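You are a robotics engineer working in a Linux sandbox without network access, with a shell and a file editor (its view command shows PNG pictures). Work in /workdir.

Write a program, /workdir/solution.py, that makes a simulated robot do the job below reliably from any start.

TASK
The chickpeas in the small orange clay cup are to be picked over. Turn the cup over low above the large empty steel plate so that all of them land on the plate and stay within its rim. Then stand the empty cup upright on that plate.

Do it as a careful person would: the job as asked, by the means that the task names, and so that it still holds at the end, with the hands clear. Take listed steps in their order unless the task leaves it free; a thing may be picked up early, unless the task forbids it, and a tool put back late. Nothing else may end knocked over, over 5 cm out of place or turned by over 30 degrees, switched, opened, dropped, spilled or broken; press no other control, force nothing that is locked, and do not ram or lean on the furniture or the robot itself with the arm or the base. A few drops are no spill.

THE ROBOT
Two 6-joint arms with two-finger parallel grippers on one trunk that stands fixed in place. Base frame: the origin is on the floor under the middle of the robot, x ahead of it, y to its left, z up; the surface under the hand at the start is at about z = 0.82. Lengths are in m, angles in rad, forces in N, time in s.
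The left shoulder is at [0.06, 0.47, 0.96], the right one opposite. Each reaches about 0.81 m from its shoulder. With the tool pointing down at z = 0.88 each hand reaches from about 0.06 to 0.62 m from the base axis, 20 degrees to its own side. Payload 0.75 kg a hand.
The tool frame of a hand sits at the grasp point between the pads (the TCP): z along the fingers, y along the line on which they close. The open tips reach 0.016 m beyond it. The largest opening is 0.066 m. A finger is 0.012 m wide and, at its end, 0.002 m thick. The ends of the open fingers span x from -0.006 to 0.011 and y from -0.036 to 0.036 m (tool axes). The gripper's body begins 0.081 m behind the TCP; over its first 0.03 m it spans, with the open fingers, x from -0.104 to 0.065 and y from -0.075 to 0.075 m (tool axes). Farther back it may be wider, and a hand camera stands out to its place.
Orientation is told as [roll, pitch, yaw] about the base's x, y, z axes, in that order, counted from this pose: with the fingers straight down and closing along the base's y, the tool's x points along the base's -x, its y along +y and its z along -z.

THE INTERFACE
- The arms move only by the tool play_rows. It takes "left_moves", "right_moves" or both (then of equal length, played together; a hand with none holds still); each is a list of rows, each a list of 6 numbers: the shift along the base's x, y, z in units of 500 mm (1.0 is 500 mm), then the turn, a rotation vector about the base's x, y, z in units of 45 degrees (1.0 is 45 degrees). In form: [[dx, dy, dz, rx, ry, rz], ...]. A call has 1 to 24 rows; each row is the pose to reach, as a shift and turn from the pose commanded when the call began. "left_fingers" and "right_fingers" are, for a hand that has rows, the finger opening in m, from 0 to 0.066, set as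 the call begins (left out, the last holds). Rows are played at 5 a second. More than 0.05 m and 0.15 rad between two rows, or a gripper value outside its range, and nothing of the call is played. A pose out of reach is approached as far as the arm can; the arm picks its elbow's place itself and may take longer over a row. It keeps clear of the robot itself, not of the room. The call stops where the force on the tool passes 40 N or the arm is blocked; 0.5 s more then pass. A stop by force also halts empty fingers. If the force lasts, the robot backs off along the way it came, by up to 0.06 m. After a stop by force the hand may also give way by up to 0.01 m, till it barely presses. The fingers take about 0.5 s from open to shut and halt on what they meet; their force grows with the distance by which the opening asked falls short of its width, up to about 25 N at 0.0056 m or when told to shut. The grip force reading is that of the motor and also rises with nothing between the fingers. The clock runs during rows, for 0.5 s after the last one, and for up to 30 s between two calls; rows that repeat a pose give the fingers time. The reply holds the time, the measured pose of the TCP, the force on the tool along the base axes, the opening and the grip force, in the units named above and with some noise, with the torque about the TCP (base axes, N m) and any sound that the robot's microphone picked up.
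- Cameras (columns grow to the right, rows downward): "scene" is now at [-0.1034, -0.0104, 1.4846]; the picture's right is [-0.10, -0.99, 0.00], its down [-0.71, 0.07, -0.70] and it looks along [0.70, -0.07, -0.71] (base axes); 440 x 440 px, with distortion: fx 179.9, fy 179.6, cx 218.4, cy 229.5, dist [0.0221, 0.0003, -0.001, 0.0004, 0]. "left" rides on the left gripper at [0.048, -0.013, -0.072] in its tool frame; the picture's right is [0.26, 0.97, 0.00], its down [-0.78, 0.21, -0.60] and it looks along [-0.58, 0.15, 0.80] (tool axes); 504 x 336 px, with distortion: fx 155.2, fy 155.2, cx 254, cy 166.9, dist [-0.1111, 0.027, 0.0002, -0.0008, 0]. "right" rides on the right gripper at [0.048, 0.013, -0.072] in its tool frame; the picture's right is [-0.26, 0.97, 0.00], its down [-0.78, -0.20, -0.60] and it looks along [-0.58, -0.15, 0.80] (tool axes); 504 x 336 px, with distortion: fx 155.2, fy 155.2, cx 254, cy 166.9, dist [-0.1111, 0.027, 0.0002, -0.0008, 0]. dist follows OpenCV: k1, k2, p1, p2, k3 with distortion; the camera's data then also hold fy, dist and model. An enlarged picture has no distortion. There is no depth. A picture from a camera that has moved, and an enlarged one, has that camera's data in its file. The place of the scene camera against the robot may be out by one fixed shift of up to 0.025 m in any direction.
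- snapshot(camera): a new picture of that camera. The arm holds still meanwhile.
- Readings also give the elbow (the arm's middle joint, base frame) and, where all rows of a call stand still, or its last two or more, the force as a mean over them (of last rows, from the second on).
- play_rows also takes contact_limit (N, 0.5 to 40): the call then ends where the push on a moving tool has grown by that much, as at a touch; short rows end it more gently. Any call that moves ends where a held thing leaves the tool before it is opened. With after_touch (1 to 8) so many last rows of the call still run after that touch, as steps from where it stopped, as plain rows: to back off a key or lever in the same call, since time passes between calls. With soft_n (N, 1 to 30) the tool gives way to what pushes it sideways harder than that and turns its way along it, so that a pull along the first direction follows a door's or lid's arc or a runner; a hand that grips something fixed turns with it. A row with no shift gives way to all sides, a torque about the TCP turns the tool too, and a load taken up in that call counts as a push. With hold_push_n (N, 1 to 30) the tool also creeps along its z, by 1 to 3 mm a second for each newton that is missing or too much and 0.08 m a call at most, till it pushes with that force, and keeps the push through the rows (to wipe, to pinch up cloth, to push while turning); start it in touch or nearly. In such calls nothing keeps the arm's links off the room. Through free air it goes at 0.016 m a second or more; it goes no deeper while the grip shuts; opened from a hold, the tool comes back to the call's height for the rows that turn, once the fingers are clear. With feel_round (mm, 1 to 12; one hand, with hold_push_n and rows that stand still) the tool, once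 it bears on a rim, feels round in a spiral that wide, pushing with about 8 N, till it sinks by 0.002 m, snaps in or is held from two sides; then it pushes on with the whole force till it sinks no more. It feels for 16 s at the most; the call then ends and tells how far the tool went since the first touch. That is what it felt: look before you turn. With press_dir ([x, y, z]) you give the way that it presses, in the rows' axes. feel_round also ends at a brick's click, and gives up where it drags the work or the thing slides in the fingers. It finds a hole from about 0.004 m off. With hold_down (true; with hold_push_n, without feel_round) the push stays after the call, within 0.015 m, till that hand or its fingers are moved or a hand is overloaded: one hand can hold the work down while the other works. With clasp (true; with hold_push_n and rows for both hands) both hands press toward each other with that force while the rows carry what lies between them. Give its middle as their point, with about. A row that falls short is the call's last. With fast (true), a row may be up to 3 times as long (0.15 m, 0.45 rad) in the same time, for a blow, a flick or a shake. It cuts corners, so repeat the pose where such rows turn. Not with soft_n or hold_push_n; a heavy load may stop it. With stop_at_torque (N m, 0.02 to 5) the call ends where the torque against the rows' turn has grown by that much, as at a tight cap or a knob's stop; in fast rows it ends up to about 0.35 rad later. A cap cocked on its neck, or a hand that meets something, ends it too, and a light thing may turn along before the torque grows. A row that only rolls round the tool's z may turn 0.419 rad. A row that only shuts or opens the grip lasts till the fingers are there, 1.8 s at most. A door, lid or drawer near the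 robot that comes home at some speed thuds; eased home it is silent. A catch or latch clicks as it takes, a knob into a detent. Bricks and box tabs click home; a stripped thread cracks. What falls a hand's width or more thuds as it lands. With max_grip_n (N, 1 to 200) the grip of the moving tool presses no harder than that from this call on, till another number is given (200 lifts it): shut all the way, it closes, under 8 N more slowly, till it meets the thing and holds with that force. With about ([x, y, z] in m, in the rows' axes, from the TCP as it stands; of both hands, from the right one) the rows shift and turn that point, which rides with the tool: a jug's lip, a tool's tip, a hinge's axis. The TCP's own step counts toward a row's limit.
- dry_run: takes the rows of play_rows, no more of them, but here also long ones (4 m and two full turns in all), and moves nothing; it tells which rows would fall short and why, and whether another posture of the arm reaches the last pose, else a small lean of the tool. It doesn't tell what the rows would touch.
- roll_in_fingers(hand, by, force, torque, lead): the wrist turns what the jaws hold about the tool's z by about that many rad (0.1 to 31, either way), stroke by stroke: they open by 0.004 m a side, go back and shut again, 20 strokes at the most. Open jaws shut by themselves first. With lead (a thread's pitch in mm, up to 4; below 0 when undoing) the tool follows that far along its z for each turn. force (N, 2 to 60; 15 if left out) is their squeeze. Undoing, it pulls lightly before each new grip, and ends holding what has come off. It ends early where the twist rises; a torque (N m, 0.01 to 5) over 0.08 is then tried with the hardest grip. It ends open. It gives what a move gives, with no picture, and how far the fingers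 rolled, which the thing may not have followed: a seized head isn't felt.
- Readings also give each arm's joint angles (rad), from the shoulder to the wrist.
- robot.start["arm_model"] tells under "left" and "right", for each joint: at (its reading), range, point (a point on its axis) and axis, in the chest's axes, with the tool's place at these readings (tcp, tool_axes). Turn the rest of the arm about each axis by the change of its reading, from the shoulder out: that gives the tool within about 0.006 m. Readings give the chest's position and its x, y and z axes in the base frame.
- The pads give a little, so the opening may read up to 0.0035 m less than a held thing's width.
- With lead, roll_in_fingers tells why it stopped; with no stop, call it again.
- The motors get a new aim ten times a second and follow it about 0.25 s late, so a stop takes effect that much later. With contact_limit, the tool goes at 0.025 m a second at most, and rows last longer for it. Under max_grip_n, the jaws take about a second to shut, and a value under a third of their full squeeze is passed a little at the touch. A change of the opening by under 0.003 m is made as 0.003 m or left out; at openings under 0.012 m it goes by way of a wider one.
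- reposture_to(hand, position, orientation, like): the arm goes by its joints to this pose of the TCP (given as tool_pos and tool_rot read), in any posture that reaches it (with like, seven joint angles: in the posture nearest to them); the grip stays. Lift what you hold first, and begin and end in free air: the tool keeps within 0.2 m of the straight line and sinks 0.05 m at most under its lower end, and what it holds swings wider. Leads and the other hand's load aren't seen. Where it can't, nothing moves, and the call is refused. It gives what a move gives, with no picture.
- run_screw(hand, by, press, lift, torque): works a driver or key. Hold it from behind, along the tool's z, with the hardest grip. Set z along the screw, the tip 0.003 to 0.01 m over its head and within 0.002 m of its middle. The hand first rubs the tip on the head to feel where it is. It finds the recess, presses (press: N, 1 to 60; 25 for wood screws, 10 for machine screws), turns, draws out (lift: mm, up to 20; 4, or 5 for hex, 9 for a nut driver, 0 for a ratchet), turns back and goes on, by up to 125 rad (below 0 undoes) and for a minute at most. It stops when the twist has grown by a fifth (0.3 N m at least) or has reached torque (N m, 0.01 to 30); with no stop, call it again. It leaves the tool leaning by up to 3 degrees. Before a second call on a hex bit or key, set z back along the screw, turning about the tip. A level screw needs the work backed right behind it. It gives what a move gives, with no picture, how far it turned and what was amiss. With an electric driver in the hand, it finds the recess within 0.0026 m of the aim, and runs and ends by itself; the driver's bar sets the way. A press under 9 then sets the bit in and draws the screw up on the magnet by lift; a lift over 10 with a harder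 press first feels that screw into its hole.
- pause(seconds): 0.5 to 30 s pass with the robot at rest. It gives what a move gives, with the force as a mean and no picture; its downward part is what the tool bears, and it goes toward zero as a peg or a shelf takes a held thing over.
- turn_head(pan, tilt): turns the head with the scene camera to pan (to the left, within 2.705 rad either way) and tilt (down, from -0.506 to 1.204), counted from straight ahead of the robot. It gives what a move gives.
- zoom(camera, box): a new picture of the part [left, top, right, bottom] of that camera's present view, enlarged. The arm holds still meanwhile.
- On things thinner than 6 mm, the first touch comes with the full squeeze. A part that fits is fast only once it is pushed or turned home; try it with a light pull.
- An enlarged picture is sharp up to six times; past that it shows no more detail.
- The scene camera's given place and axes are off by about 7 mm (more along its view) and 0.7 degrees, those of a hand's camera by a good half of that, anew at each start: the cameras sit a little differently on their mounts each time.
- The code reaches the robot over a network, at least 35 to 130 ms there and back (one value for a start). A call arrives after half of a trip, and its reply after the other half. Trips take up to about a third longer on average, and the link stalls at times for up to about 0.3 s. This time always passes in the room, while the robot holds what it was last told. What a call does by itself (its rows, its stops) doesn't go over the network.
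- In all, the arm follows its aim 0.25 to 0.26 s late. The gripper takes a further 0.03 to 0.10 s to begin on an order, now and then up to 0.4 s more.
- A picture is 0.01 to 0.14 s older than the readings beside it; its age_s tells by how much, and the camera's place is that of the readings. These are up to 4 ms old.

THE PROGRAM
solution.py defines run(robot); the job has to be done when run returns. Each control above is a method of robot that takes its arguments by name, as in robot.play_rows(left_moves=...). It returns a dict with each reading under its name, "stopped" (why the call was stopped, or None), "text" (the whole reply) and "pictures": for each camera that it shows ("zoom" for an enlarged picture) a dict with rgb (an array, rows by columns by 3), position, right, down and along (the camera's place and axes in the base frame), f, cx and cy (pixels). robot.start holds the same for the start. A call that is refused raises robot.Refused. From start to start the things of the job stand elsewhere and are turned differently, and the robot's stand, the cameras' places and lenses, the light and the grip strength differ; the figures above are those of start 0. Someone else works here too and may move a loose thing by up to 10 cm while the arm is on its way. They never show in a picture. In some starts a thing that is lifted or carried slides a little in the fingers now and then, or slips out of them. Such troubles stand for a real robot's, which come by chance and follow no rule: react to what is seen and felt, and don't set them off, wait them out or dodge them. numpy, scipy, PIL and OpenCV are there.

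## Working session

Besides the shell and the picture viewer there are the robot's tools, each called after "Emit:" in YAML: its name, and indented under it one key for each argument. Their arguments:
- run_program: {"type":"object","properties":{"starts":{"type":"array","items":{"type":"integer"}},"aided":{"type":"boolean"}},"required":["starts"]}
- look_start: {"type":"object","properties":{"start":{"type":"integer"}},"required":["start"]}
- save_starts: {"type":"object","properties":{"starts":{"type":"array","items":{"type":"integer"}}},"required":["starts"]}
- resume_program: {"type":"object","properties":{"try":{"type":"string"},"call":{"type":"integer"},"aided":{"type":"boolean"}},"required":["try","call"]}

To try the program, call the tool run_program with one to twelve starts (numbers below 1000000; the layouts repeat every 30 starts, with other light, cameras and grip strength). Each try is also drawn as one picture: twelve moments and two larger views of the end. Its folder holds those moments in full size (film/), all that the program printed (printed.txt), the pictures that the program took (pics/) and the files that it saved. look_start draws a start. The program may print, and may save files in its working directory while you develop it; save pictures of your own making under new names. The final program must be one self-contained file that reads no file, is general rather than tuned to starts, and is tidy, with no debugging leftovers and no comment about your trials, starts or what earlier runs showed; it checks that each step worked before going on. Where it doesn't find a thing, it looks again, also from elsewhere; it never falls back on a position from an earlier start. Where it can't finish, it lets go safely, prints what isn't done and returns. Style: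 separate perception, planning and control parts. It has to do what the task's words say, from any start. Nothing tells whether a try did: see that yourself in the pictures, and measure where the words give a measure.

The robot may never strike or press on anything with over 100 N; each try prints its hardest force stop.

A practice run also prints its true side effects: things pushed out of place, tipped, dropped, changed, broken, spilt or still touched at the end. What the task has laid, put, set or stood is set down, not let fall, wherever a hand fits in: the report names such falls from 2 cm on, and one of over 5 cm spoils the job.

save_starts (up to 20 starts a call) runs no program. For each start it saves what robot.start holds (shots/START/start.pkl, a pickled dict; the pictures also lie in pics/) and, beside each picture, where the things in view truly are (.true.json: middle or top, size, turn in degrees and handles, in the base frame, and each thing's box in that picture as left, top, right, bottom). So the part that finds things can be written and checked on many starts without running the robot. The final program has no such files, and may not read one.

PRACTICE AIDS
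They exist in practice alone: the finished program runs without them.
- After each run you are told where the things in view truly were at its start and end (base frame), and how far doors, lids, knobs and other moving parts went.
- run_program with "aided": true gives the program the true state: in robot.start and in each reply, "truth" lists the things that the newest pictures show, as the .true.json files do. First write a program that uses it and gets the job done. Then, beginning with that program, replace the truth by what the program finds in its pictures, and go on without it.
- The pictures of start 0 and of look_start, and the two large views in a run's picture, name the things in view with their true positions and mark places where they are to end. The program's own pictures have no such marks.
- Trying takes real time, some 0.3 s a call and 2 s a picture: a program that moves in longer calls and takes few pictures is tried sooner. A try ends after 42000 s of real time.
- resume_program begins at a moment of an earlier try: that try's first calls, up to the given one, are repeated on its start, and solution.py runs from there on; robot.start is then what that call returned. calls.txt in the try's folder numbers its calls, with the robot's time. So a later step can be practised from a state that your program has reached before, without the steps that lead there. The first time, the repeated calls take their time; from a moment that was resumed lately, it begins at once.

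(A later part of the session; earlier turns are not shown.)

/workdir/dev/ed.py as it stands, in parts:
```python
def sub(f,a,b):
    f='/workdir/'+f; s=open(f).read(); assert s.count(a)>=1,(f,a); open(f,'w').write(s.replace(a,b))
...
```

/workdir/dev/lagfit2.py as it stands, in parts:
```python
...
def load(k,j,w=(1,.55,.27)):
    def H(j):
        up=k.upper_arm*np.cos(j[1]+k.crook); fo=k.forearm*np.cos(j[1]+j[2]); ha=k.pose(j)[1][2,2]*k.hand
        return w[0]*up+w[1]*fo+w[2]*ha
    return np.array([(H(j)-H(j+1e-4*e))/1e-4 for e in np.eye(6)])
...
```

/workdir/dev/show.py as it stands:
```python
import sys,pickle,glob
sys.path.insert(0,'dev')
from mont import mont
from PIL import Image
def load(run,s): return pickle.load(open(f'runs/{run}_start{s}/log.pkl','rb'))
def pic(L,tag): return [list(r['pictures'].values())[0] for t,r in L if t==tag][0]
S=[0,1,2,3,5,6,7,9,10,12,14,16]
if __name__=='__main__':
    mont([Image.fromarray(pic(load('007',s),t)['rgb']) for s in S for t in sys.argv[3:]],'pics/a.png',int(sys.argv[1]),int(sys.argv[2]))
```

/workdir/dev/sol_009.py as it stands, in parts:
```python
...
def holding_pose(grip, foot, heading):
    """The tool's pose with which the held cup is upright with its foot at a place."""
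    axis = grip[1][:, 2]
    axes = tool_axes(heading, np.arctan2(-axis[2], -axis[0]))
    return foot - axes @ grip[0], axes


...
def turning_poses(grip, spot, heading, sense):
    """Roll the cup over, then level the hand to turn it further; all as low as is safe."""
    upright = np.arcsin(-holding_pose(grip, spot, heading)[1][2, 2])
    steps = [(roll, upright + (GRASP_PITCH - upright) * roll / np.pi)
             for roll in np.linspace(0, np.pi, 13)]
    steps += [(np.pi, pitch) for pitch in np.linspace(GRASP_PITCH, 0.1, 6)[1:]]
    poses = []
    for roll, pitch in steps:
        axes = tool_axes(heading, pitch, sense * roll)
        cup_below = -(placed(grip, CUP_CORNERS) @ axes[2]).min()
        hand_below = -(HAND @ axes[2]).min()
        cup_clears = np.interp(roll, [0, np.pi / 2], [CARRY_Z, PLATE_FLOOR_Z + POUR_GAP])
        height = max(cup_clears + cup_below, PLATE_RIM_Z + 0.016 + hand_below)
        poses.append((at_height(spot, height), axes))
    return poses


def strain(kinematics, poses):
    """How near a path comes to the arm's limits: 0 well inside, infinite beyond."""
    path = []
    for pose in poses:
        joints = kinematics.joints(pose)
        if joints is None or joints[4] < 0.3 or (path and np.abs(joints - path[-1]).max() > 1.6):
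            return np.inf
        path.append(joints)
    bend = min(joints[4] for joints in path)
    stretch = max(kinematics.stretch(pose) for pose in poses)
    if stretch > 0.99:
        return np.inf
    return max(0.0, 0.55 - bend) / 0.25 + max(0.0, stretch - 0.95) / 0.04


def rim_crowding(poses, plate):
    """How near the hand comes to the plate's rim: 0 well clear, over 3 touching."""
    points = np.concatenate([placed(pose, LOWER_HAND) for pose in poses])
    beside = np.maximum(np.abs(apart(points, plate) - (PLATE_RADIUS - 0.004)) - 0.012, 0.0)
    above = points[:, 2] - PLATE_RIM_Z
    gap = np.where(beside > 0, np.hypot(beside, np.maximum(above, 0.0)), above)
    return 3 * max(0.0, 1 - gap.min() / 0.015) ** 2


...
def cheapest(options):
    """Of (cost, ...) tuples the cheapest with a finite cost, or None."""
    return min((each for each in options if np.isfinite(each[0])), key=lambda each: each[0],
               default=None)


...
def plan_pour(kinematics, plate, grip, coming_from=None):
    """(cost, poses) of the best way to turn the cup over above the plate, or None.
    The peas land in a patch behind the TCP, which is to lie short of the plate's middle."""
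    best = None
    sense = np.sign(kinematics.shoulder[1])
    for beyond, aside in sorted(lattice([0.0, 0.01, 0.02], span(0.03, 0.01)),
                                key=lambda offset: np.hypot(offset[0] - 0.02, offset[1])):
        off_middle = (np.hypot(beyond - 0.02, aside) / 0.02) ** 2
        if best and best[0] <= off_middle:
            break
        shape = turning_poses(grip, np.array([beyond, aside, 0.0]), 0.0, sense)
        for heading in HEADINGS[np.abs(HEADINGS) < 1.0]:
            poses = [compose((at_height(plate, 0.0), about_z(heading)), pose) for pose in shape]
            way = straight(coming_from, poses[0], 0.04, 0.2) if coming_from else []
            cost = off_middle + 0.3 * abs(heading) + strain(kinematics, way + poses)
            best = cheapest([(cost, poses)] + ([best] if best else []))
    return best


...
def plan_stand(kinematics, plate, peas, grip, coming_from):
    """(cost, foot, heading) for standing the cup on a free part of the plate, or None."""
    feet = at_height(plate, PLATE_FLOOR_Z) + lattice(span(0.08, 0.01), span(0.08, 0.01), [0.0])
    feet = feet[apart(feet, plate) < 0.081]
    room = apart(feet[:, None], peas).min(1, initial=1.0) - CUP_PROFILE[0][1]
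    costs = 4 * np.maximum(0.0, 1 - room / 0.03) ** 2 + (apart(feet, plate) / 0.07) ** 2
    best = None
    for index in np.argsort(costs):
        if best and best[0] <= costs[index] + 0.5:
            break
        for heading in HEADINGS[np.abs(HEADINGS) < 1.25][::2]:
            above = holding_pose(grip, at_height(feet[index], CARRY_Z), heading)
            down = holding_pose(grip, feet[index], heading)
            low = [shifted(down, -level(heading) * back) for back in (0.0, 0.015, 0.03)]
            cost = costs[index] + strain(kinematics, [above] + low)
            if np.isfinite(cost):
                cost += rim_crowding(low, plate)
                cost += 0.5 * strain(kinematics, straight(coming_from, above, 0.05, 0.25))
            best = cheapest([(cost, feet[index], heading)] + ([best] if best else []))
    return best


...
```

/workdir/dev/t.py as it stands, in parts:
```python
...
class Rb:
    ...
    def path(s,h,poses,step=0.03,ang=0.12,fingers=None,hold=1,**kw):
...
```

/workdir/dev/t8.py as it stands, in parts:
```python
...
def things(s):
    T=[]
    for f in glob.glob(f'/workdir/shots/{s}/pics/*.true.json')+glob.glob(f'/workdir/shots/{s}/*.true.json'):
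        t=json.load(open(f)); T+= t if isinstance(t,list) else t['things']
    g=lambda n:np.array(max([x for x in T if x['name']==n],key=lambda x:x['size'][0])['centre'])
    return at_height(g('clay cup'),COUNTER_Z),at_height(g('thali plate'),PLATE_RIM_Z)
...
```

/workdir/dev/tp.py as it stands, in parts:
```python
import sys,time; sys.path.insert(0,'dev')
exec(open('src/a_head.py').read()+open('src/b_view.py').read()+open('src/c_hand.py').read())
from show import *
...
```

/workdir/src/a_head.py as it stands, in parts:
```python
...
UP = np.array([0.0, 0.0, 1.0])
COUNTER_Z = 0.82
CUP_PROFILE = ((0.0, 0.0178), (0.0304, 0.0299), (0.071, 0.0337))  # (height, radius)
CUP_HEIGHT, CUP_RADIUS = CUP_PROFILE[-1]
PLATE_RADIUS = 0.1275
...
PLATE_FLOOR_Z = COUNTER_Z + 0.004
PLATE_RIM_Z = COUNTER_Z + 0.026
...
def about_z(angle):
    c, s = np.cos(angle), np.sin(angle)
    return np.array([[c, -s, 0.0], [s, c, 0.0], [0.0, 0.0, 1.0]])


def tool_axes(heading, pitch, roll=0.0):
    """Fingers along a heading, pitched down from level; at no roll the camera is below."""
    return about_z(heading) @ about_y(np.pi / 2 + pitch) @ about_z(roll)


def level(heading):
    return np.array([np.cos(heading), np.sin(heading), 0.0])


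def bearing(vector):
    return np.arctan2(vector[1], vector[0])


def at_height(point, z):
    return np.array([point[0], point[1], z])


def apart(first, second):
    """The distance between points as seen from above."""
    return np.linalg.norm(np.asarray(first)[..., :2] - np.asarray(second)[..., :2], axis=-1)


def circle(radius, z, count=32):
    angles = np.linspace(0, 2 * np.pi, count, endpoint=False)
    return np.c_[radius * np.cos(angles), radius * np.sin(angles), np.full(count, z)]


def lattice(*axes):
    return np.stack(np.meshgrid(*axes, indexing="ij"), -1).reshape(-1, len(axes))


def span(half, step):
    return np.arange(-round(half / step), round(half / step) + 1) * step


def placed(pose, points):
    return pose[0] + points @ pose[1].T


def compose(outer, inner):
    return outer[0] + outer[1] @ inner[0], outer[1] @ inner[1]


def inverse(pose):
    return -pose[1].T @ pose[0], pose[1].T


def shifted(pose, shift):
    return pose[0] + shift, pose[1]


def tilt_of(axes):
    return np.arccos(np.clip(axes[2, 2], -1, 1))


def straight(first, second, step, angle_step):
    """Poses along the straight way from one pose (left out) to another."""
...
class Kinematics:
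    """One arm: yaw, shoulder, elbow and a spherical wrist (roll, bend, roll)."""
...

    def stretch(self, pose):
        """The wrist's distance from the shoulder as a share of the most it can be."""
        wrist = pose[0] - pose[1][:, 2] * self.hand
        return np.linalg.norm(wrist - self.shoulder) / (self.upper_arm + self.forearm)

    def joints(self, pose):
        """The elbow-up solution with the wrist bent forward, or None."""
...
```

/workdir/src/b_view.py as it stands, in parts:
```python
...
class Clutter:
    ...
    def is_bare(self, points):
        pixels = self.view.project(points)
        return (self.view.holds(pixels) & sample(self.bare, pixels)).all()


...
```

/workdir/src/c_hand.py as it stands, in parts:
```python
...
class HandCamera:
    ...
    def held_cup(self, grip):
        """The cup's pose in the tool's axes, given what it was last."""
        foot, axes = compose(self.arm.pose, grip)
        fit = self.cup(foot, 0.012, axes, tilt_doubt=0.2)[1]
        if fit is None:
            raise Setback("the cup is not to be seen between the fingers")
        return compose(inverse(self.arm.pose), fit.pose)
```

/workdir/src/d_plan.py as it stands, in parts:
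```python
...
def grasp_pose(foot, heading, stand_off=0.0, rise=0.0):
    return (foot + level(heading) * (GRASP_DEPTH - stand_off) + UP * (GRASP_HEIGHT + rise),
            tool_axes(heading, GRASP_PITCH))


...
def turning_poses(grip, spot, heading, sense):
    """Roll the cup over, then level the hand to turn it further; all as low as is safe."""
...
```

```bash
cd /workdir && cat dev/t8.py; python3 - <<'EOF'
import sys,pickle,json,glob,numpy as np
sys.path.insert(0,'dev'); import sol_009 as S
S.GRASP_DEPTH=.019; S.GRASP_HEIGHT=.028; G=S.inverse(S.grasp_pose(np.zeros(3),0.))
for s in range(20):
    st=pickle.load(open(f'shots/{s}/start.pkl','rb'))
    T=json.load(open(glob.glob(f'shots/{s}/pics/*scene.true.json')[0])); T=T if isinstance(T,list) else T.get('things',T)
    if s==0: print(str(T)[:600])
    cup=[t for t in T if 'cup' in t['name']][0]; pl=[t for t in T if 'thali' in t['name'] and (t.get('centre') or t.get('middle'))[1]>-.3][0]
    c=S.at_height(cup.get('centre') or cup['middle'],.82); p=S.at_height(pl.get('centre') or pl['middle'],.846)
    out=[]
    for side in('left','right'):
        k=S.Kinematics(st,side)
        def best(f):
            o=[]
            for h in S.HEADINGS:
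                P=f(h); J=[k.joints(x) for x in P]
                if all(j is not None and j[4]>.4 for j in J): o.append((max(k.stretch(x) for x in P),h))
            return min(o) if o else (9,0)
        g=best(lambda h:[S.grasp_pose(c,h)])
        po=best(lambda h:[S.compose((S.at_height(p,0),S.about_z(h)),x) for x in S.turning_poses(G,np.array([.03,0,0]),0.,np.sign(k.shoulder[1]))])
        out.append('%s grasp %.3f (%.1f) pour %.3f (%.1f)'%(side,*g,*po))
    print(s,c[:2],p[:2],'d=%.3f'%S.apart(c,p),*out)
EOF
```

```text
import sys,time,pickle,json,glob; sys.path.insert(0,'dev')
exec(''.join(open(f).read() for f in sorted(glob.glob('src/[a-f]_*.py'))))
from show import *
np.set_printoptions(suppress=True,linewidth=200,precision=2)
class NoC:
    def clearance(s,p): return np.ones(len(p))
def things(s):
    T=[]
    for f in glob.glob(f'/workdir/shots/{s}/pics/*.true.json')+glob.glob(f'/workdir/shots/{s}/*.true.json'):
        t=json.load(open(f)); T+= t if isinstance(t,list) else t['things']
    g=lambda n:np.array(max([x for x in T if x['name']==n],key=lambda x:x['size'][0])['centre'])
    return at_height(g('clay cup'),COUNTER_Z),at_height(g('thali plate'),PLATE_RIM_Z)
if __name__=='__main__':
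  for s in range(20):
    st=pickle.load(open(f'shots/{s}/start.pkl','rb')); cup,pl=things(s); cl=NoC()
    if s in S: L=load('007',s); cl=Clutter(View(pic(L,'cup')),cup,[]); f=find_cup(cl.view,cup+lattice(span(.05,.005),span(.05,.005),[0]),(.02,.02,.003,.05,.05,0),np.eye(3)); v=cl.view.seen_from(shifted(cl.view.pose,cup-f.pose[0])); cl=Clutter(v,cup,[cup+CUP_CORNERS,pl+PLATE_RIM,pl+PLATE_RIM-UP*.015])
    out=[];t=time.time()
    for h in('right','left'):
        k=Kinematics(st,h); p=plan_pour(k,pl,USUAL_GRIP); g=p and plan_grasp(k,cup,pl,cl,p[1][0])
        out.append(f"{h[0]} pour {p and (round(float(p[0]),2),np.round((p[1][0][0]-pl)[:2]*1000),round(float(bearing(p[1][0][1][:,2])),1))} grasp {g and np.round(g,2)}")
    print(s,cup[:2],pl[:2],' | '.join(out),round(time.time()-t,1))
[{'name': 'clay cup', 'centre': [0.561, -0.253, 0.855], 'size': [0.068, 0.068, 0.07], 'yaw': -98.0, 'tilt': 0, 'foot_top_z': [0.82, 0.89], 'box': [247, 213, 261, 229]}, {'name': 'thali plate', 'centre': [0.408, 0.052, 0.833], 'size': [0.258, 0.258, 0.026], 'yaw': 87.0, 'tilt': 0, 'foot_top_z': [0.82, 0.846], 'box': [166, 232, 224, 280]}, {'name': 'puri press lid', 'centre': [0.551, -0.39, 0.857], 'handles': [[0.4, -0.39, 0.888]], 'moves': 'turns', 'axis': [0.0, 1.0, 0.0], 'pivot': [0.673, -0.39, 0.851], 'now': -0.0, 'shut_open': [0.0, 105.0], 'box': [262, 209, 300, 247]}, {'name': 'hand mill c
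0 [ 0.6 -0.3] [0.4 0.1] d=0.341 left grasp 9.000 (0.0) pour 0.718 (-0.4) right grasp 0.689 (0.8) pour 0.843 (0.6)
1 [ 0.4 -0.2] [0.4 0.1] d=0.319 left grasp 9.000 (0.0) pour 0.720 (-0.4) right grasp 0.501 (0.6) pour 0.897 (0.6)
2 [ 0.4 -0.2] [0.5 0.1] d=0.251 left grasp 0.973 (-1.1) pour 0.800 (-0.3) right grasp 0.539 (0.9) pour 0.951 (0.5)
3 [ 0.5 -0.3] [0.5 0.1] d=0.355 left grasp 9.000 (0.0) pour 0.720 (-0.3) right grasp 0.546 (0.3) pour 0.964 (0.6)
4 [ 0.4 -0.2] [0.4 0.1] d=0.238 left grasp 0.969 (-1.2) pour 0.695 (-0.4) right grasp 0.545 (0.9) pour 0.879 (0.6)
5 [ 0.3 -0.1] [0.4 0.2] d=0.336 left grasp 0.779 (-1.6) pour 0.430 (-0.3) right grasp 0.512 (0.9) pour 9.000 (0.0)
6 [ 0.6 -0.1] [0.5 0.1] d=0.235 left grasp 9.000 (0.0) pour 0.747 (-0.4) right grasp 0.834 (1.0) pour 0.918 (0.5)
7 [ 0.4 -0.2] [0.4 0.3] d=0.474 left grasp 9.000 (0.0) pour 0.459 (-0.1) right grasp 0.519 (0.6) pour 9.000 (0.0)
8 [ 0.3 -0.2] [0.4 0.1] d=0.293 left grasp 0.921 (-0.8) pour 0.649 (-1.2) right grasp 0.467 (0.7) pour 0.959 (1.4)
9 [ 0.5 -0.2] [0.4 0.1] d=0.323 left grasp 9.000 (0.0) pour 0.619 (-0.4) right grasp 0.648 (0.2) pour 0.950 (0.7)
10 [ 0.5 -0.1] [0.4 0.2] d=0.265 left grasp 0.944 (-1.1) pour 0.562 (-0.3) right grasp 0.831 (1.1) pour 9.000 (0.0)
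11 [ 0.4 -0.2] [0.4 0.1] d=0.373 left grasp 9.000 (0.0) pour 0.548 (-0.5) right grasp 0.411 (0.5) pour 0.915 (0.7)
12 [ 0.5 -0.1] [0.5 0.2] d=0.237 left grasp 0.902 (-1.3) pour 0.678 (-0.2) right grasp 0.731 (1.2) pour 9.000 (0.0)
13 [ 0.5 -0.2] [0.4 0. ] d=0.249 left grasp 9.000 (0.0) pour 0.752 (-0.5) right grasp 0.575 (0.3) pour 0.816 (0.5)
14 [ 0.5 -0.1] [0.4 0.1] d=0.248 left grasp 9.000 (0.0) pour 0.703 (-0.4) right grasp 0.732 (0.2) pour 0.865 (0.6)
15 [ 0.3 -0.1] [0.4 0.2] d=0.294 left grasp 0.798 (-1.6) pour 0.559 (-0.3) right grasp 0.499 (1.1) pour 9.000 (0.0)
16 [ 0.5 -0.1] [0.4 0.1] d=0.209 left grasp 0.925 (-1.2) pour 0.649 (-0.3) right grasp 0.786 (0.3) pour 0.984 (0.6)
17 [ 0.5 -0.2] [0.4 0.1] d=0.373 left grasp 9.000 (0.0) pour 0.618 (-0.3) right grasp 0.591 (0.8) pour 0.967 (0.7)
18 [ 0.5 -0.2] [0.5 0.1] d=0.286 left grasp 9.000 (0.0) pour 0.734 (-0.2) right grasp 0.655 (1.0) pour 9.000 (0.0)
19 [ 0.4 -0.1] [0.4 0.2] d=0.289 left grasp 0.939 (-1.3) pour 0.607 (-0.3) right grasp 0.615 (0.4) pour 9.000 (0.0)
```

```bash
cd /workdir && grep -E "^\[(5[2-9]|6[0-9])\]" runs/009_start12/trace.txt | cut -c1-200; echo; grep -E "==|plan_|move" runs/009_start7/trace.txt | sed -n 1,45p | cut -c1-170; python3 -c "
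import pickle; LOG,F=pickle.load(open('runs/009_start12/log.pkl','rb')); print(LOG[0][2]['arm_model']['left']['range']); print(LOG[64][2].get('left_joint angles'), LOG[66][2].get('left_joint angles'))"
```

```text
[52]   move t=64.4 left [501. 381. 901.] err(f,l,z) [ 0.7 -3.   3. ] ang [ 0.1 -0.7 -0.3] bend 0.59 str 0.578 gap 0.0545 F [13.8, -8.0, -6.8] lag2 [41.5  6.5]
[53]     fit ('1.00', array([493.3, 182.3, 846. ]), 'tilt 0.0') 0.3s
[54]     fit ('1.00', array([493.1, 182.2, 846. ]), 'tilt 0.0') 0.2s
[55] == holds_cup t=64.4
[56]     fit ('0.89', array([494.9, 377.1, 866.9]), 'tilt 2.2') 0.2s
[56]   HELD t=64.4 mid(f,l,up) [-7.8 -0.3  0.7] pitch 46.4 side 1.1 gap 0.0545
[56]  plan_stand 1393 ('0.63', array([ 50.,  20., -22.]), '1.00', 'room 27') 0.0s
[56] == set_down t=64.4
[57]   move t=67.7 left [546. 211. 896.] err(f,l,z) [ 1.2  0.9 -2. ] ang [-0.1  0.6 -0.1] bend 1.52 str 0.931 gap 0.0545 F [-20.5, 19.5, -1.2] lag2 [41.5  6.2]
[57] == holds_cup t=67.7
[58]     fit ('0.88', array([542.6, 204.1, 862.2]), 'tilt 1.7') 0.1s
[58]   HELD t=67.7 mid(f,l,up) [-6.8 -0.4  1.1] pitch 45.0 side 0.6 gap 0.0545
[59]   move t=69.2 left [546. 208. 869.] err(f,l,z) [-0.2 -0.5 -1. ] ang [-0.5 -0.2  0.8] bend 1.49 str 0.929 gap 0.0545 F [3.6, -3.3, 4.9] lag2 [47.  11.7]
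[60]   move t=71.0 left [547. 208. 855.] err(f,l,z) [ 0.3 -0.4  4.5] ang [ 0.6 -0.6 -0.5] bend 1.45 str 0.923 gap 0.0545 F [10.1, -11.4, 9.7] lag2 [47.  11.7]
[61]   move t=72.3 left [549. 207. 855.] err(f,l,z) [ 0.4 -3.2 10.4] ang [-0.5 -1.2 -0.3] bend 1.44 str 0.924 gap 0.0545 F [-16.6, 13.1, 8.6] lag2 [47.  11.7]
[64]   move t=76.4 left [535. 182. 866.] err(f,l,z) [0.2 0.2 3.1] ang [-0.6 -0.6  0.5] bend 1.49 str 0.932 gap 0.0659 F [-17.9, 18.5, 0.5] lag2 [36.7  1.4]
[65]   move t=78.2 left [511. 147. 936.] err(f,l,z) [-2.  -1.1 -0.3] ang [ 0.1  0.4 -0.5] bend 1.70 str 0.965 gap 0.0659 F [-19.3, 24.5, -2.9] lag2 [43.3  8. ]
[65] == inspect t=78.2
[66]     fit ('0.99', array([549.6, 200.8, 821.2]), 'tilt 1.6') 0.2s
[66] SETBACK a pose is out of the left arm's reach
[66] == let_go t=78.2
[66] == holds_cup t=78.2
[68]   move t=81.3 left [495. 123. 945.] err(f,l,z) [ 1.3 -0.   0.8] ang [ 0.3 -0.1  0.2] bend 1.80 str 0.982 gap 0.0659 F [-20.1, 28.5, -3.9] lag2 [47.9 12.6]
[68] SETBACK a pose is out of the left arm's reach
[68] == survey t=81.3

[0] == do t=0.0
[0] == survey t=0.0
[8] == attempt t=4.6
[8]  plan_pour -0.4698 None 0.2s
[8]  plan_pour 0.47019999999999995 ('0.00', array([20.,  0., 54.]), '0.00') 0.1s
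[8]  plan_grasp 0.47019999999999995 None 0.0s
[8] == hand_over t=4.6
[9]  plan_grasp 0.47019999999999995 [0.1, -0.5] 0.1s
[9]  plan_grasp 0.47019999999999995 [0.06, -0.3] 0.1s
[9]  plan_grasp 0.47019999999999995 [0.04, -0.2] 0.1s
[9]  plan_grasp 0.47019999999999995 [0.0, 0.0] 0.1s
[9]  plan_grasp 0.47019999999999995 [0.0, 0.0] 0.1s
[9]  plan_grasp 0.47019999999999995 [0.0, 0.0] 0.1s
[9]  plan_grasp 0.47019999999999995 [0.08, -0.4] 0.1s
[9]  plan_grasp 0.47019999999999995 [0.04, -0.2] 0.1s
[9]  plan_grasp 0.47019999999999995 [0.01, 0.0] 0.1s
[9]  plan_grasp 0.47019999999999995 [0.0, 0.0] 0.1s
[9]  plan_grasp 0.47019999999999995 [0.0, 0.0] 0.1s
[9]  plan_grasp 0.47019999999999995 [0.0, 0.0] 0.1s
[9]  plan_grasp 0.47019999999999995 [0.06, -0.3] 0.1s
[9]  plan_grasp 0.47019999999999995 [0.02, -0.1] 0.1s
[9]  plan_grasp 0.47019999999999995 [0.0, 0.0] 0.1s
[9]  plan_grasp 0.47019999999999995 [0.0, 0.0] 0.1s
[9]  plan_grasp 0.47019999999999995 [0.0, 0.0] 0.1s
[9]  plan_grasp 0.47019999999999995 [0.17, -0.5] 0.0s
[9]  plan_grasp 0.47019999999999995 [0.06, -0.3] 0.1s
[9]  plan_grasp 0.47019999999999995 [0.04, -0.2] 0.1s
[9]  plan_grasp 0.47019999999999995 [0.0, 0.0] 0.1s
[9]  plan_grasp 0.47019999999999995 [0.0, 0.0] 0.1s
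[9]  plan_grasp 0.47019999999999995 [0.0, 0.0] 0.1s
[9]  plan_grasp 0.47019999999999995 [0.0, 0.0] 0.1s
[9]  plan_grasp 0.47019999999999995 [0.08, -0.4] 0.0s
[9]  plan_grasp 0.47019999999999995 [0.04, -0.2] 0.1s
[9]  plan_grasp 0.47019999999999995 [0.0, 0.0] 0.1s
[9]  plan_grasp 0.47019999999999995 [0.0, 0.0] 0.1s
[9]  plan_grasp 0.47019999999999995 [0.09, 0.2] 0.1s
[9]  plan_grasp 0.47019999999999995 [0.74, -0.4] 0.0s
[9]  plan_grasp 0.47019999999999995 [0.19, -0.3] 0.0s
[9]  plan_grasp 0.47019999999999995 [0.09, -0.2] 0.1s
[9]  plan_grasp 0.47019999999999995 [0.04, 0.0] 0.1s
[9]  plan_grasp 0.47019999999999995 [0.01, 0.0] 0.1s
[9]  plan_grasp 0.47019999999999995 [0.07, 0.1] 0.1s
[9]  plan_grasp 0.47019999999999995 None 0.0s
[9]  plan_grasp 0.47019999999999995 None 0.0s
[9] == pick_up t=4.6
[[-3.05433, 3.05433], [-1.81514, 1.22173], [0.0, 0.0], [0.03491, 3.10669], [-3.05433, 3.05433], [-1.8326, 2.19911], [-3.05433, 3.05433]]
[0.796, 0.909, 0.0, 0.946, -0.654, 1.489, 1.955] None
```

```bash
cd /workdir && cp -r src dev/src_v1 && cat > src/d_plan.py <<'EOF'
# ---------------------------------------------------------------------- planning

# The grasp is low and deep: the cup widens upward, so it wedges itself if it slides.
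GRASP_PITCH = np.radians(40)
GRASP_HEIGHT = 0.027  # of the TCP over the cup's foot
GRASP_DEPTH = 0.017  # of the TCP beyond the cup's axis
STAND_OFFS = (0.07, 0.042, 0.02)
CARRY_Z = PLATE_RIM_Z + 0.018  # of the cup's foot
POUR_GAP = 0.02  # between the cup and the plate's floor
POUR_BEYOND = 0.035  # of the TCP beyond the plate's middle; the peas land well behind it
RELAY_COST = 1.2  # of standing the cup on the counter for the other arm
HEADINGS = np.arange(-1.9, 1.91, 0.1)

HAND = np.array([(x, side * y, z) for side in (1, -1) for x, y, z in (
    (0.010, 0.036, 0.016),  # fingertips
    (0.018, 0.053, -0.030), (0.020, 0.075, -0.055),  # backs of the fingers
    (0.056, 0.025, -0.068), (0.065, 0.025, -0.081),  # camera
    (0.030, 0.075, -0.081), (0.030, 0.075, -0.111), (-0.030, 0.075, -0.081),  # rail
    (-0.102, 0.021, -0.096), (-0.111, 0.021, -0.117))])  # bracket on the back
LOWER_HAND = HAND[HAND[:, 0] > 0]

# (distance short of a thing, rise, pitch)
PLATE_VIEWS = [(back, 0.19, 1.55 - 2 * back) for back in np.arange(0.09, 0.37, 0.03)]
CUP_VIEWS = [(back, 0.185, 1.6 - 3 * back) for back in (0.13, 0.16, 0.19, 0.22, 0.25)]


def heading_of(pose):
    return bearing(pose[1][:, 2])


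def grasp_pose(foot, heading, stand_off=0.0):
    return (foot + level(heading) * (GRASP_DEPTH - stand_off)
            + UP * (GRASP_HEIGHT + 0.15 * stand_off), tool_axes(heading, GRASP_PITCH))


USUAL_GRIP = inverse(grasp_pose(np.zeros(3), 0.0))  # the cup's pose in the tool's axes


def has_slid(grip):
    """Whether the cup sits too far from where it was gripped to be turned over safely."""
    shift = placed(grip, CUP_MIDDLE) - placed(USUAL_GRIP, CUP_MIDDLE)
    return np.linalg.norm(shift) > 0.011 or tilt_of(USUAL_GRIP[1].T @ grip[1]) > np.radians(14)


def holding_pose(grip, foot, heading):
    """The tool's pose with which the held cup is upright with its foot at a place."""
    axis = grip[1][:, 2]
    axes = tool_axes(heading, np.arctan2(-axis[2], -axis[0]))
    return foot - axes @ grip[0], axes


def approach_poses(foot, heading):
    """A place with a good view of the cup, and the first stand-off below it."""
    return [shifted(grasp_pose(foot, heading, 0.09), UP * 0.08),
            grasp_pose(foot, heading, STAND_OFFS[0])]


def leaving_poses(pose):
    """Draw the open fingers back from round the cup, then up."""
    behind = -level(heading_of(pose))
    return [shifted(pose, behind * 0.045 + UP * 0.01), shifted(pose, behind * 0.07 + UP * 0.09)]


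def turning_poses(grip, spot, heading, sense):
    """Roll the cup over, then level the hand to turn it further; all as low as is safe."""
    upright = np.arcsin(-holding_pose(grip, spot, heading)[1][2, 2])
    steps = [(roll, np.interp(roll, [0, np.pi], [upright, 0.63]))
             for roll in np.linspace(0, np.pi, 13)]
    steps += [(np.pi, pitch) for pitch in np.linspace(0.63, 0.03, 6)[1:]]
    poses = []
    for roll, pitch in steps:
        axes = tool_axes(heading, pitch, sense * roll)
        cup_below = -(placed(grip, CUP_CORNERS) @ axes[2]).min()
        hand_below = -(HAND @ axes[2]).min()
        cup_clears = np.interp(roll, [0, np.pi / 2], [CARRY_Z, PLATE_FLOOR_Z + POUR_GAP])
        height = max(cup_clears + cup_below, PLATE_RIM_Z + 0.016 + hand_below)
        poses.append((at_height(spot, height), axes))
    return poses


def strain(kinematics, poses):
    """How near a path comes to the arm's limits: 0 well inside, infinite beyond.
    Near full stretch the joints' friction alone would read as a force that stops the arm."""
    stretch = max(kinematics.stretch(pose) for pose in poses)
    if stretch > 0.95:
        return np.inf
    path = []
    for pose in poses:
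        joints = kinematics.joints(pose)
        if joints is None or joints[4] < 0.3 or (path and np.abs(joints - path[-1]).max() > 1.6):
            return np.inf
        path.append(joints)
    bend = min(joints[4] for joints in path)
    return max(0.0, 0.55 - bend) / 0.25 + max(0.0, stretch - 0.89) / 0.035


def way_strain(kinematics, first, last):
    """The strain on the straight way to a pose; none if its beginning is not yet known."""
    return strain(kinematics, straight(first, last, 0.05, 0.25)) if first else 0.0


def hand_points(poses):
    return np.concatenate([placed(pose, LOWER_HAND) for pose in poses])


def rim_crowding(poses, plate):
    """How near the hand comes to the plate's rim: 0 well clear, over 3 touching."""
    points = hand_points(poses)
    beside = np.maximum(np.abs(apart(points, plate) - (PLATE_RADIUS - 0.004)) - 0.012, 0.0)
    above = points[:, 2] - PLATE_RIM_Z
    gap = np.where(beside > 0, np.hypot(beside, np.maximum(above, 0.0)), above)
    return 3 * max(0.0, 1 - gap.min() / 0.015) ** 2


def crowding(poses, clutter):
    """How near the hand comes to other things."""
    clearance = clutter.clearance(hand_points(poses))
    return (np.maximum(0.0, 1 - clearance / 0.03) ** 2).sum() / len(poses)


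def cheapest(options):
    """Of (cost, ...) tuples the cheapest with a finite cost, or None."""
    return min((each for each in options if each and np.isfinite(each[0])),
               key=lambda each: each[0], default=None)


def plan_view(kinematics, thing, choices):
    """The first of the views of a thing that is in easy reach, or None."""
    heading = bearing(thing - kinematics.shoulder)
    poses = ((thing - level(heading) * back + UP * rise, tool_axes(heading, pitch))
             for back, rise, pitch in choices)
    return next((pose for pose in poses if strain(kinematics, [pose]) < 0.6), None)


def plan_grasp(kinematics, foot, plate, clutter, onward=None, headings=HEADINGS):
    """(cost, heading) of the best grasp, from which the arm can go on to a pose, or None."""
    def cost(heading):
        low = [grasp_pose(foot, heading, back) for back in (*STAND_OFFS, 0.0)]
        total = strain(kinematics, approach_poses(foot, heading) + low)
        if np.isinf(total):
            return total
        total += crowding(low, clutter) + rim_crowding(low, plate)
        if onward is None:
            return total + 0.2 * abs(heading)
        lifted = grasp_pose(at_height(foot, CARRY_Z), heading)
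        return (total + 0.5 * way_strain(kinematics, lifted, onward)
                + 0.2 * abs(heading - heading_of(onward)))

    return cheapest((cost(heading), heading) for heading in headings)


def plan_pour(kinematics, plate, grip, coming_from=None):
    """(cost, poses) of the best way to turn the cup over above the plate, or None."""
    best = None
    sense = np.sign(kinematics.shoulder[1])
    for offset in sorted(lattice([0.0, -0.01, -0.02], span(0.02, 0.01)), key=np.linalg.norm):
        off_middle = (np.linalg.norm(offset) / 0.02) ** 2
        if best and best[0] <= off_middle:
            break
        shape = turning_poses(grip, offset + [POUR_BEYOND, 0.0], 0.0, sense)
        for heading in HEADINGS[np.abs(HEADINGS) < 1.0]:
            poses = [compose((at_height(plate, 0.0), about_z(heading)), pose) for pose in shape]
            cost = off_middle + 0.3 * abs(heading) + strain(kinematics, poses)
            if np.isfinite(cost):
                cost += 0.5 * way_strain(kinematics, coming_from, poses[0])
            best = cheapest([best, (cost, poses)])
    return best


def plan_aside(kinematics, plate, clutter, grip, coming_from):
    """(cost, pose) for holding the cup where the head sees all of the plate, or None."""
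    side = np.sign(kinematics.shoulder[1])
    options = []
    for direction, heading in lattice(np.radians([90, 105, 120]), span(0.8, 0.2)):
        foot = at_height(plate, CARRY_Z) + level(side * direction) * (PLATE_RADIUS + 0.07)
        pose = holding_pose(grip, foot, heading)
        hiding = 2 * max(0.0, side * heading) + (direction - np.pi / 2)
        options.append((way_strain(kinematics, coming_from, pose) + crowding([pose], clutter)
                        + hiding + 0.3 * abs(heading), pose))
    return cheapest(options)


def setting_cost(kinematics, grip, foot, heading, plate, coming_from):
    """The cost of standing the held cup at a place and leaving it there, and the low poses."""
    above = holding_pose(grip, at_height(foot, CARRY_Z), heading)
    down = holding_pose(grip, foot, heading)
    back, up = leaving_poses(down)
    low = [down, *straight(down, back, 0.025, 1.0)]
    cost = strain(kinematics, [above, *low, up])
    if np.isfinite(cost):
        cost += rim_crowding(low, plate) + 0.5 * way_strain(kinematics, coming_from, above)
        cost += 0.3 * abs(heading - (heading_of(coming_from) if coming_from else 0.0))
    return cost, low


def plan_stand(kinematics, plate, peas, grip, coming_from):
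    """(cost, foot, heading) for standing the cup on a free part of the plate, or None."""
    feet = at_height(plate, PLATE_FLOOR_Z) + lattice(span(0.08, 0.01), span(0.08, 0.01), [0.0])
    feet = feet[apart(feet, plate) < 0.081]
    room = apart(feet[:, None], peas).min(1, initial=1.0) - CUP_PROFILE[0][1]
    costs = 4 * np.maximum(0.0, 1 - room / 0.03) ** 2 + (apart(feet, plate) / 0.07) ** 2
    best = None
    for index in np.argsort(costs):
        if best and best[0] <= costs[index] + 0.5:
            break
        for heading in span(1.2, 0.2):
            cost, _ = setting_cost(kinematics, grip, feet[index], heading, plate, coming_from)
            best = cheapest([best, (cost + costs[index], feet[index], heading)])
    return best


def plan_rest(giver, grip, coming_from, taker, onward, home, plate, clutter):
    """(cost, foot, heading) for standing the cup where it came from, or else on bare counter,
    such that an arm can take it from there and go on to a pose; or None."""
    feet = at_height(home, COUNTER_Z) + lattice(span(0.3, 0.03), span(0.36, 0.03), [0.0])
    feet = feet[apart(feet, plate) > PLATE_RADIUS + 0.065]
    ring = np.r_[circle(0.025, 0.0, 8), circle(0.05, 0.0, 16)]
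    feet = list(feet[clutter.is_bare(feet[:, None] + ring).all(1)])
    if abs(apart(home, plate) - (PLATE_RADIUS + 0.005)) > 0.045:
        feet.append(home)
    best = None
    for foot in sorted(feet, key=lambda foot: apart(foot, home)):
        if best and best[0] <= 3 * apart(foot, home) + 0.5:
            break
        taking = plan_grasp(taker, foot, plate, clutter, onward, span(1.2, 0.2))
        for heading in span(1.6, 0.2) if taking else ():
            cost, low = setting_cost(giver, grip, foot, heading, plate, coming_from)
            cost += taking[0] + crowding(low, clutter) + 3 * apart(foot, home)
            best = cheapest([best, (cost, foot, heading)])
    return best


def plan_look_inside(kinematics, foot, coming_from):
    """(cost, poses) that roll the hand camera to right above the standing cup, or None."""
    sense = np.sign(kinematics.shoulder[1])
    options = []
    for heading in span(1.2, 0.2):
        short = foot + UP * (CUP_HEIGHT + 0.07) - level(heading) * 0.04
        poses = [(short, tool_axes(heading, 0.7, sense * roll)) for roll in np.linspace(0, np.pi, 5)]
        poses.append((short + level(heading) * 0.062 - UP * 0.02, poses[-1][1]))
        options.append((strain(kinematics, poses) + way_strain(kinematics, coming_from, poses[0])
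                        + 0.3 * abs(heading - heading_of(coming_from)), poses))
    return cheapest(options)


EOF
python3 - <<'EOF'
import sys; sys.path.insert(0,'dev')
from ed import sub, between
f='src/a_head.py'
sub(f,'''    def stretch(self, pose):''','''    def levers(self, joints):
        """For each joint, the lever that the arm's weight has on it."""
        def height(angles):
            return (self.upper_arm * np.cos(angles[1] + self.crook)
                    + 0.55 * self.forearm * np.cos(angles[1] + angles[2])
                    + 0.27 * self.hand * self.pose(angles)[1][2, 2])

        return (height(joints) - np.array([height(joints + 1e-4 * e) for e in np.eye(6)])) / 1e-4

    def stretch(self, pose):''')
EOF
cat dev/ed.py
```

```text
def sub(f,a,b):
    f='/workdir/'+f; s=open(f).read(); assert s.count(a)>=1,(f,a); open(f,'w').write(s.replace(a,b))
def between(f,a,b,new):
    f='/workdir/'+f; s=open(f).read(); i=s.index(a); j=len(s) if b is None else s.index(b,i); open(f,'w').write(s[:i]+new+s[j:])
```

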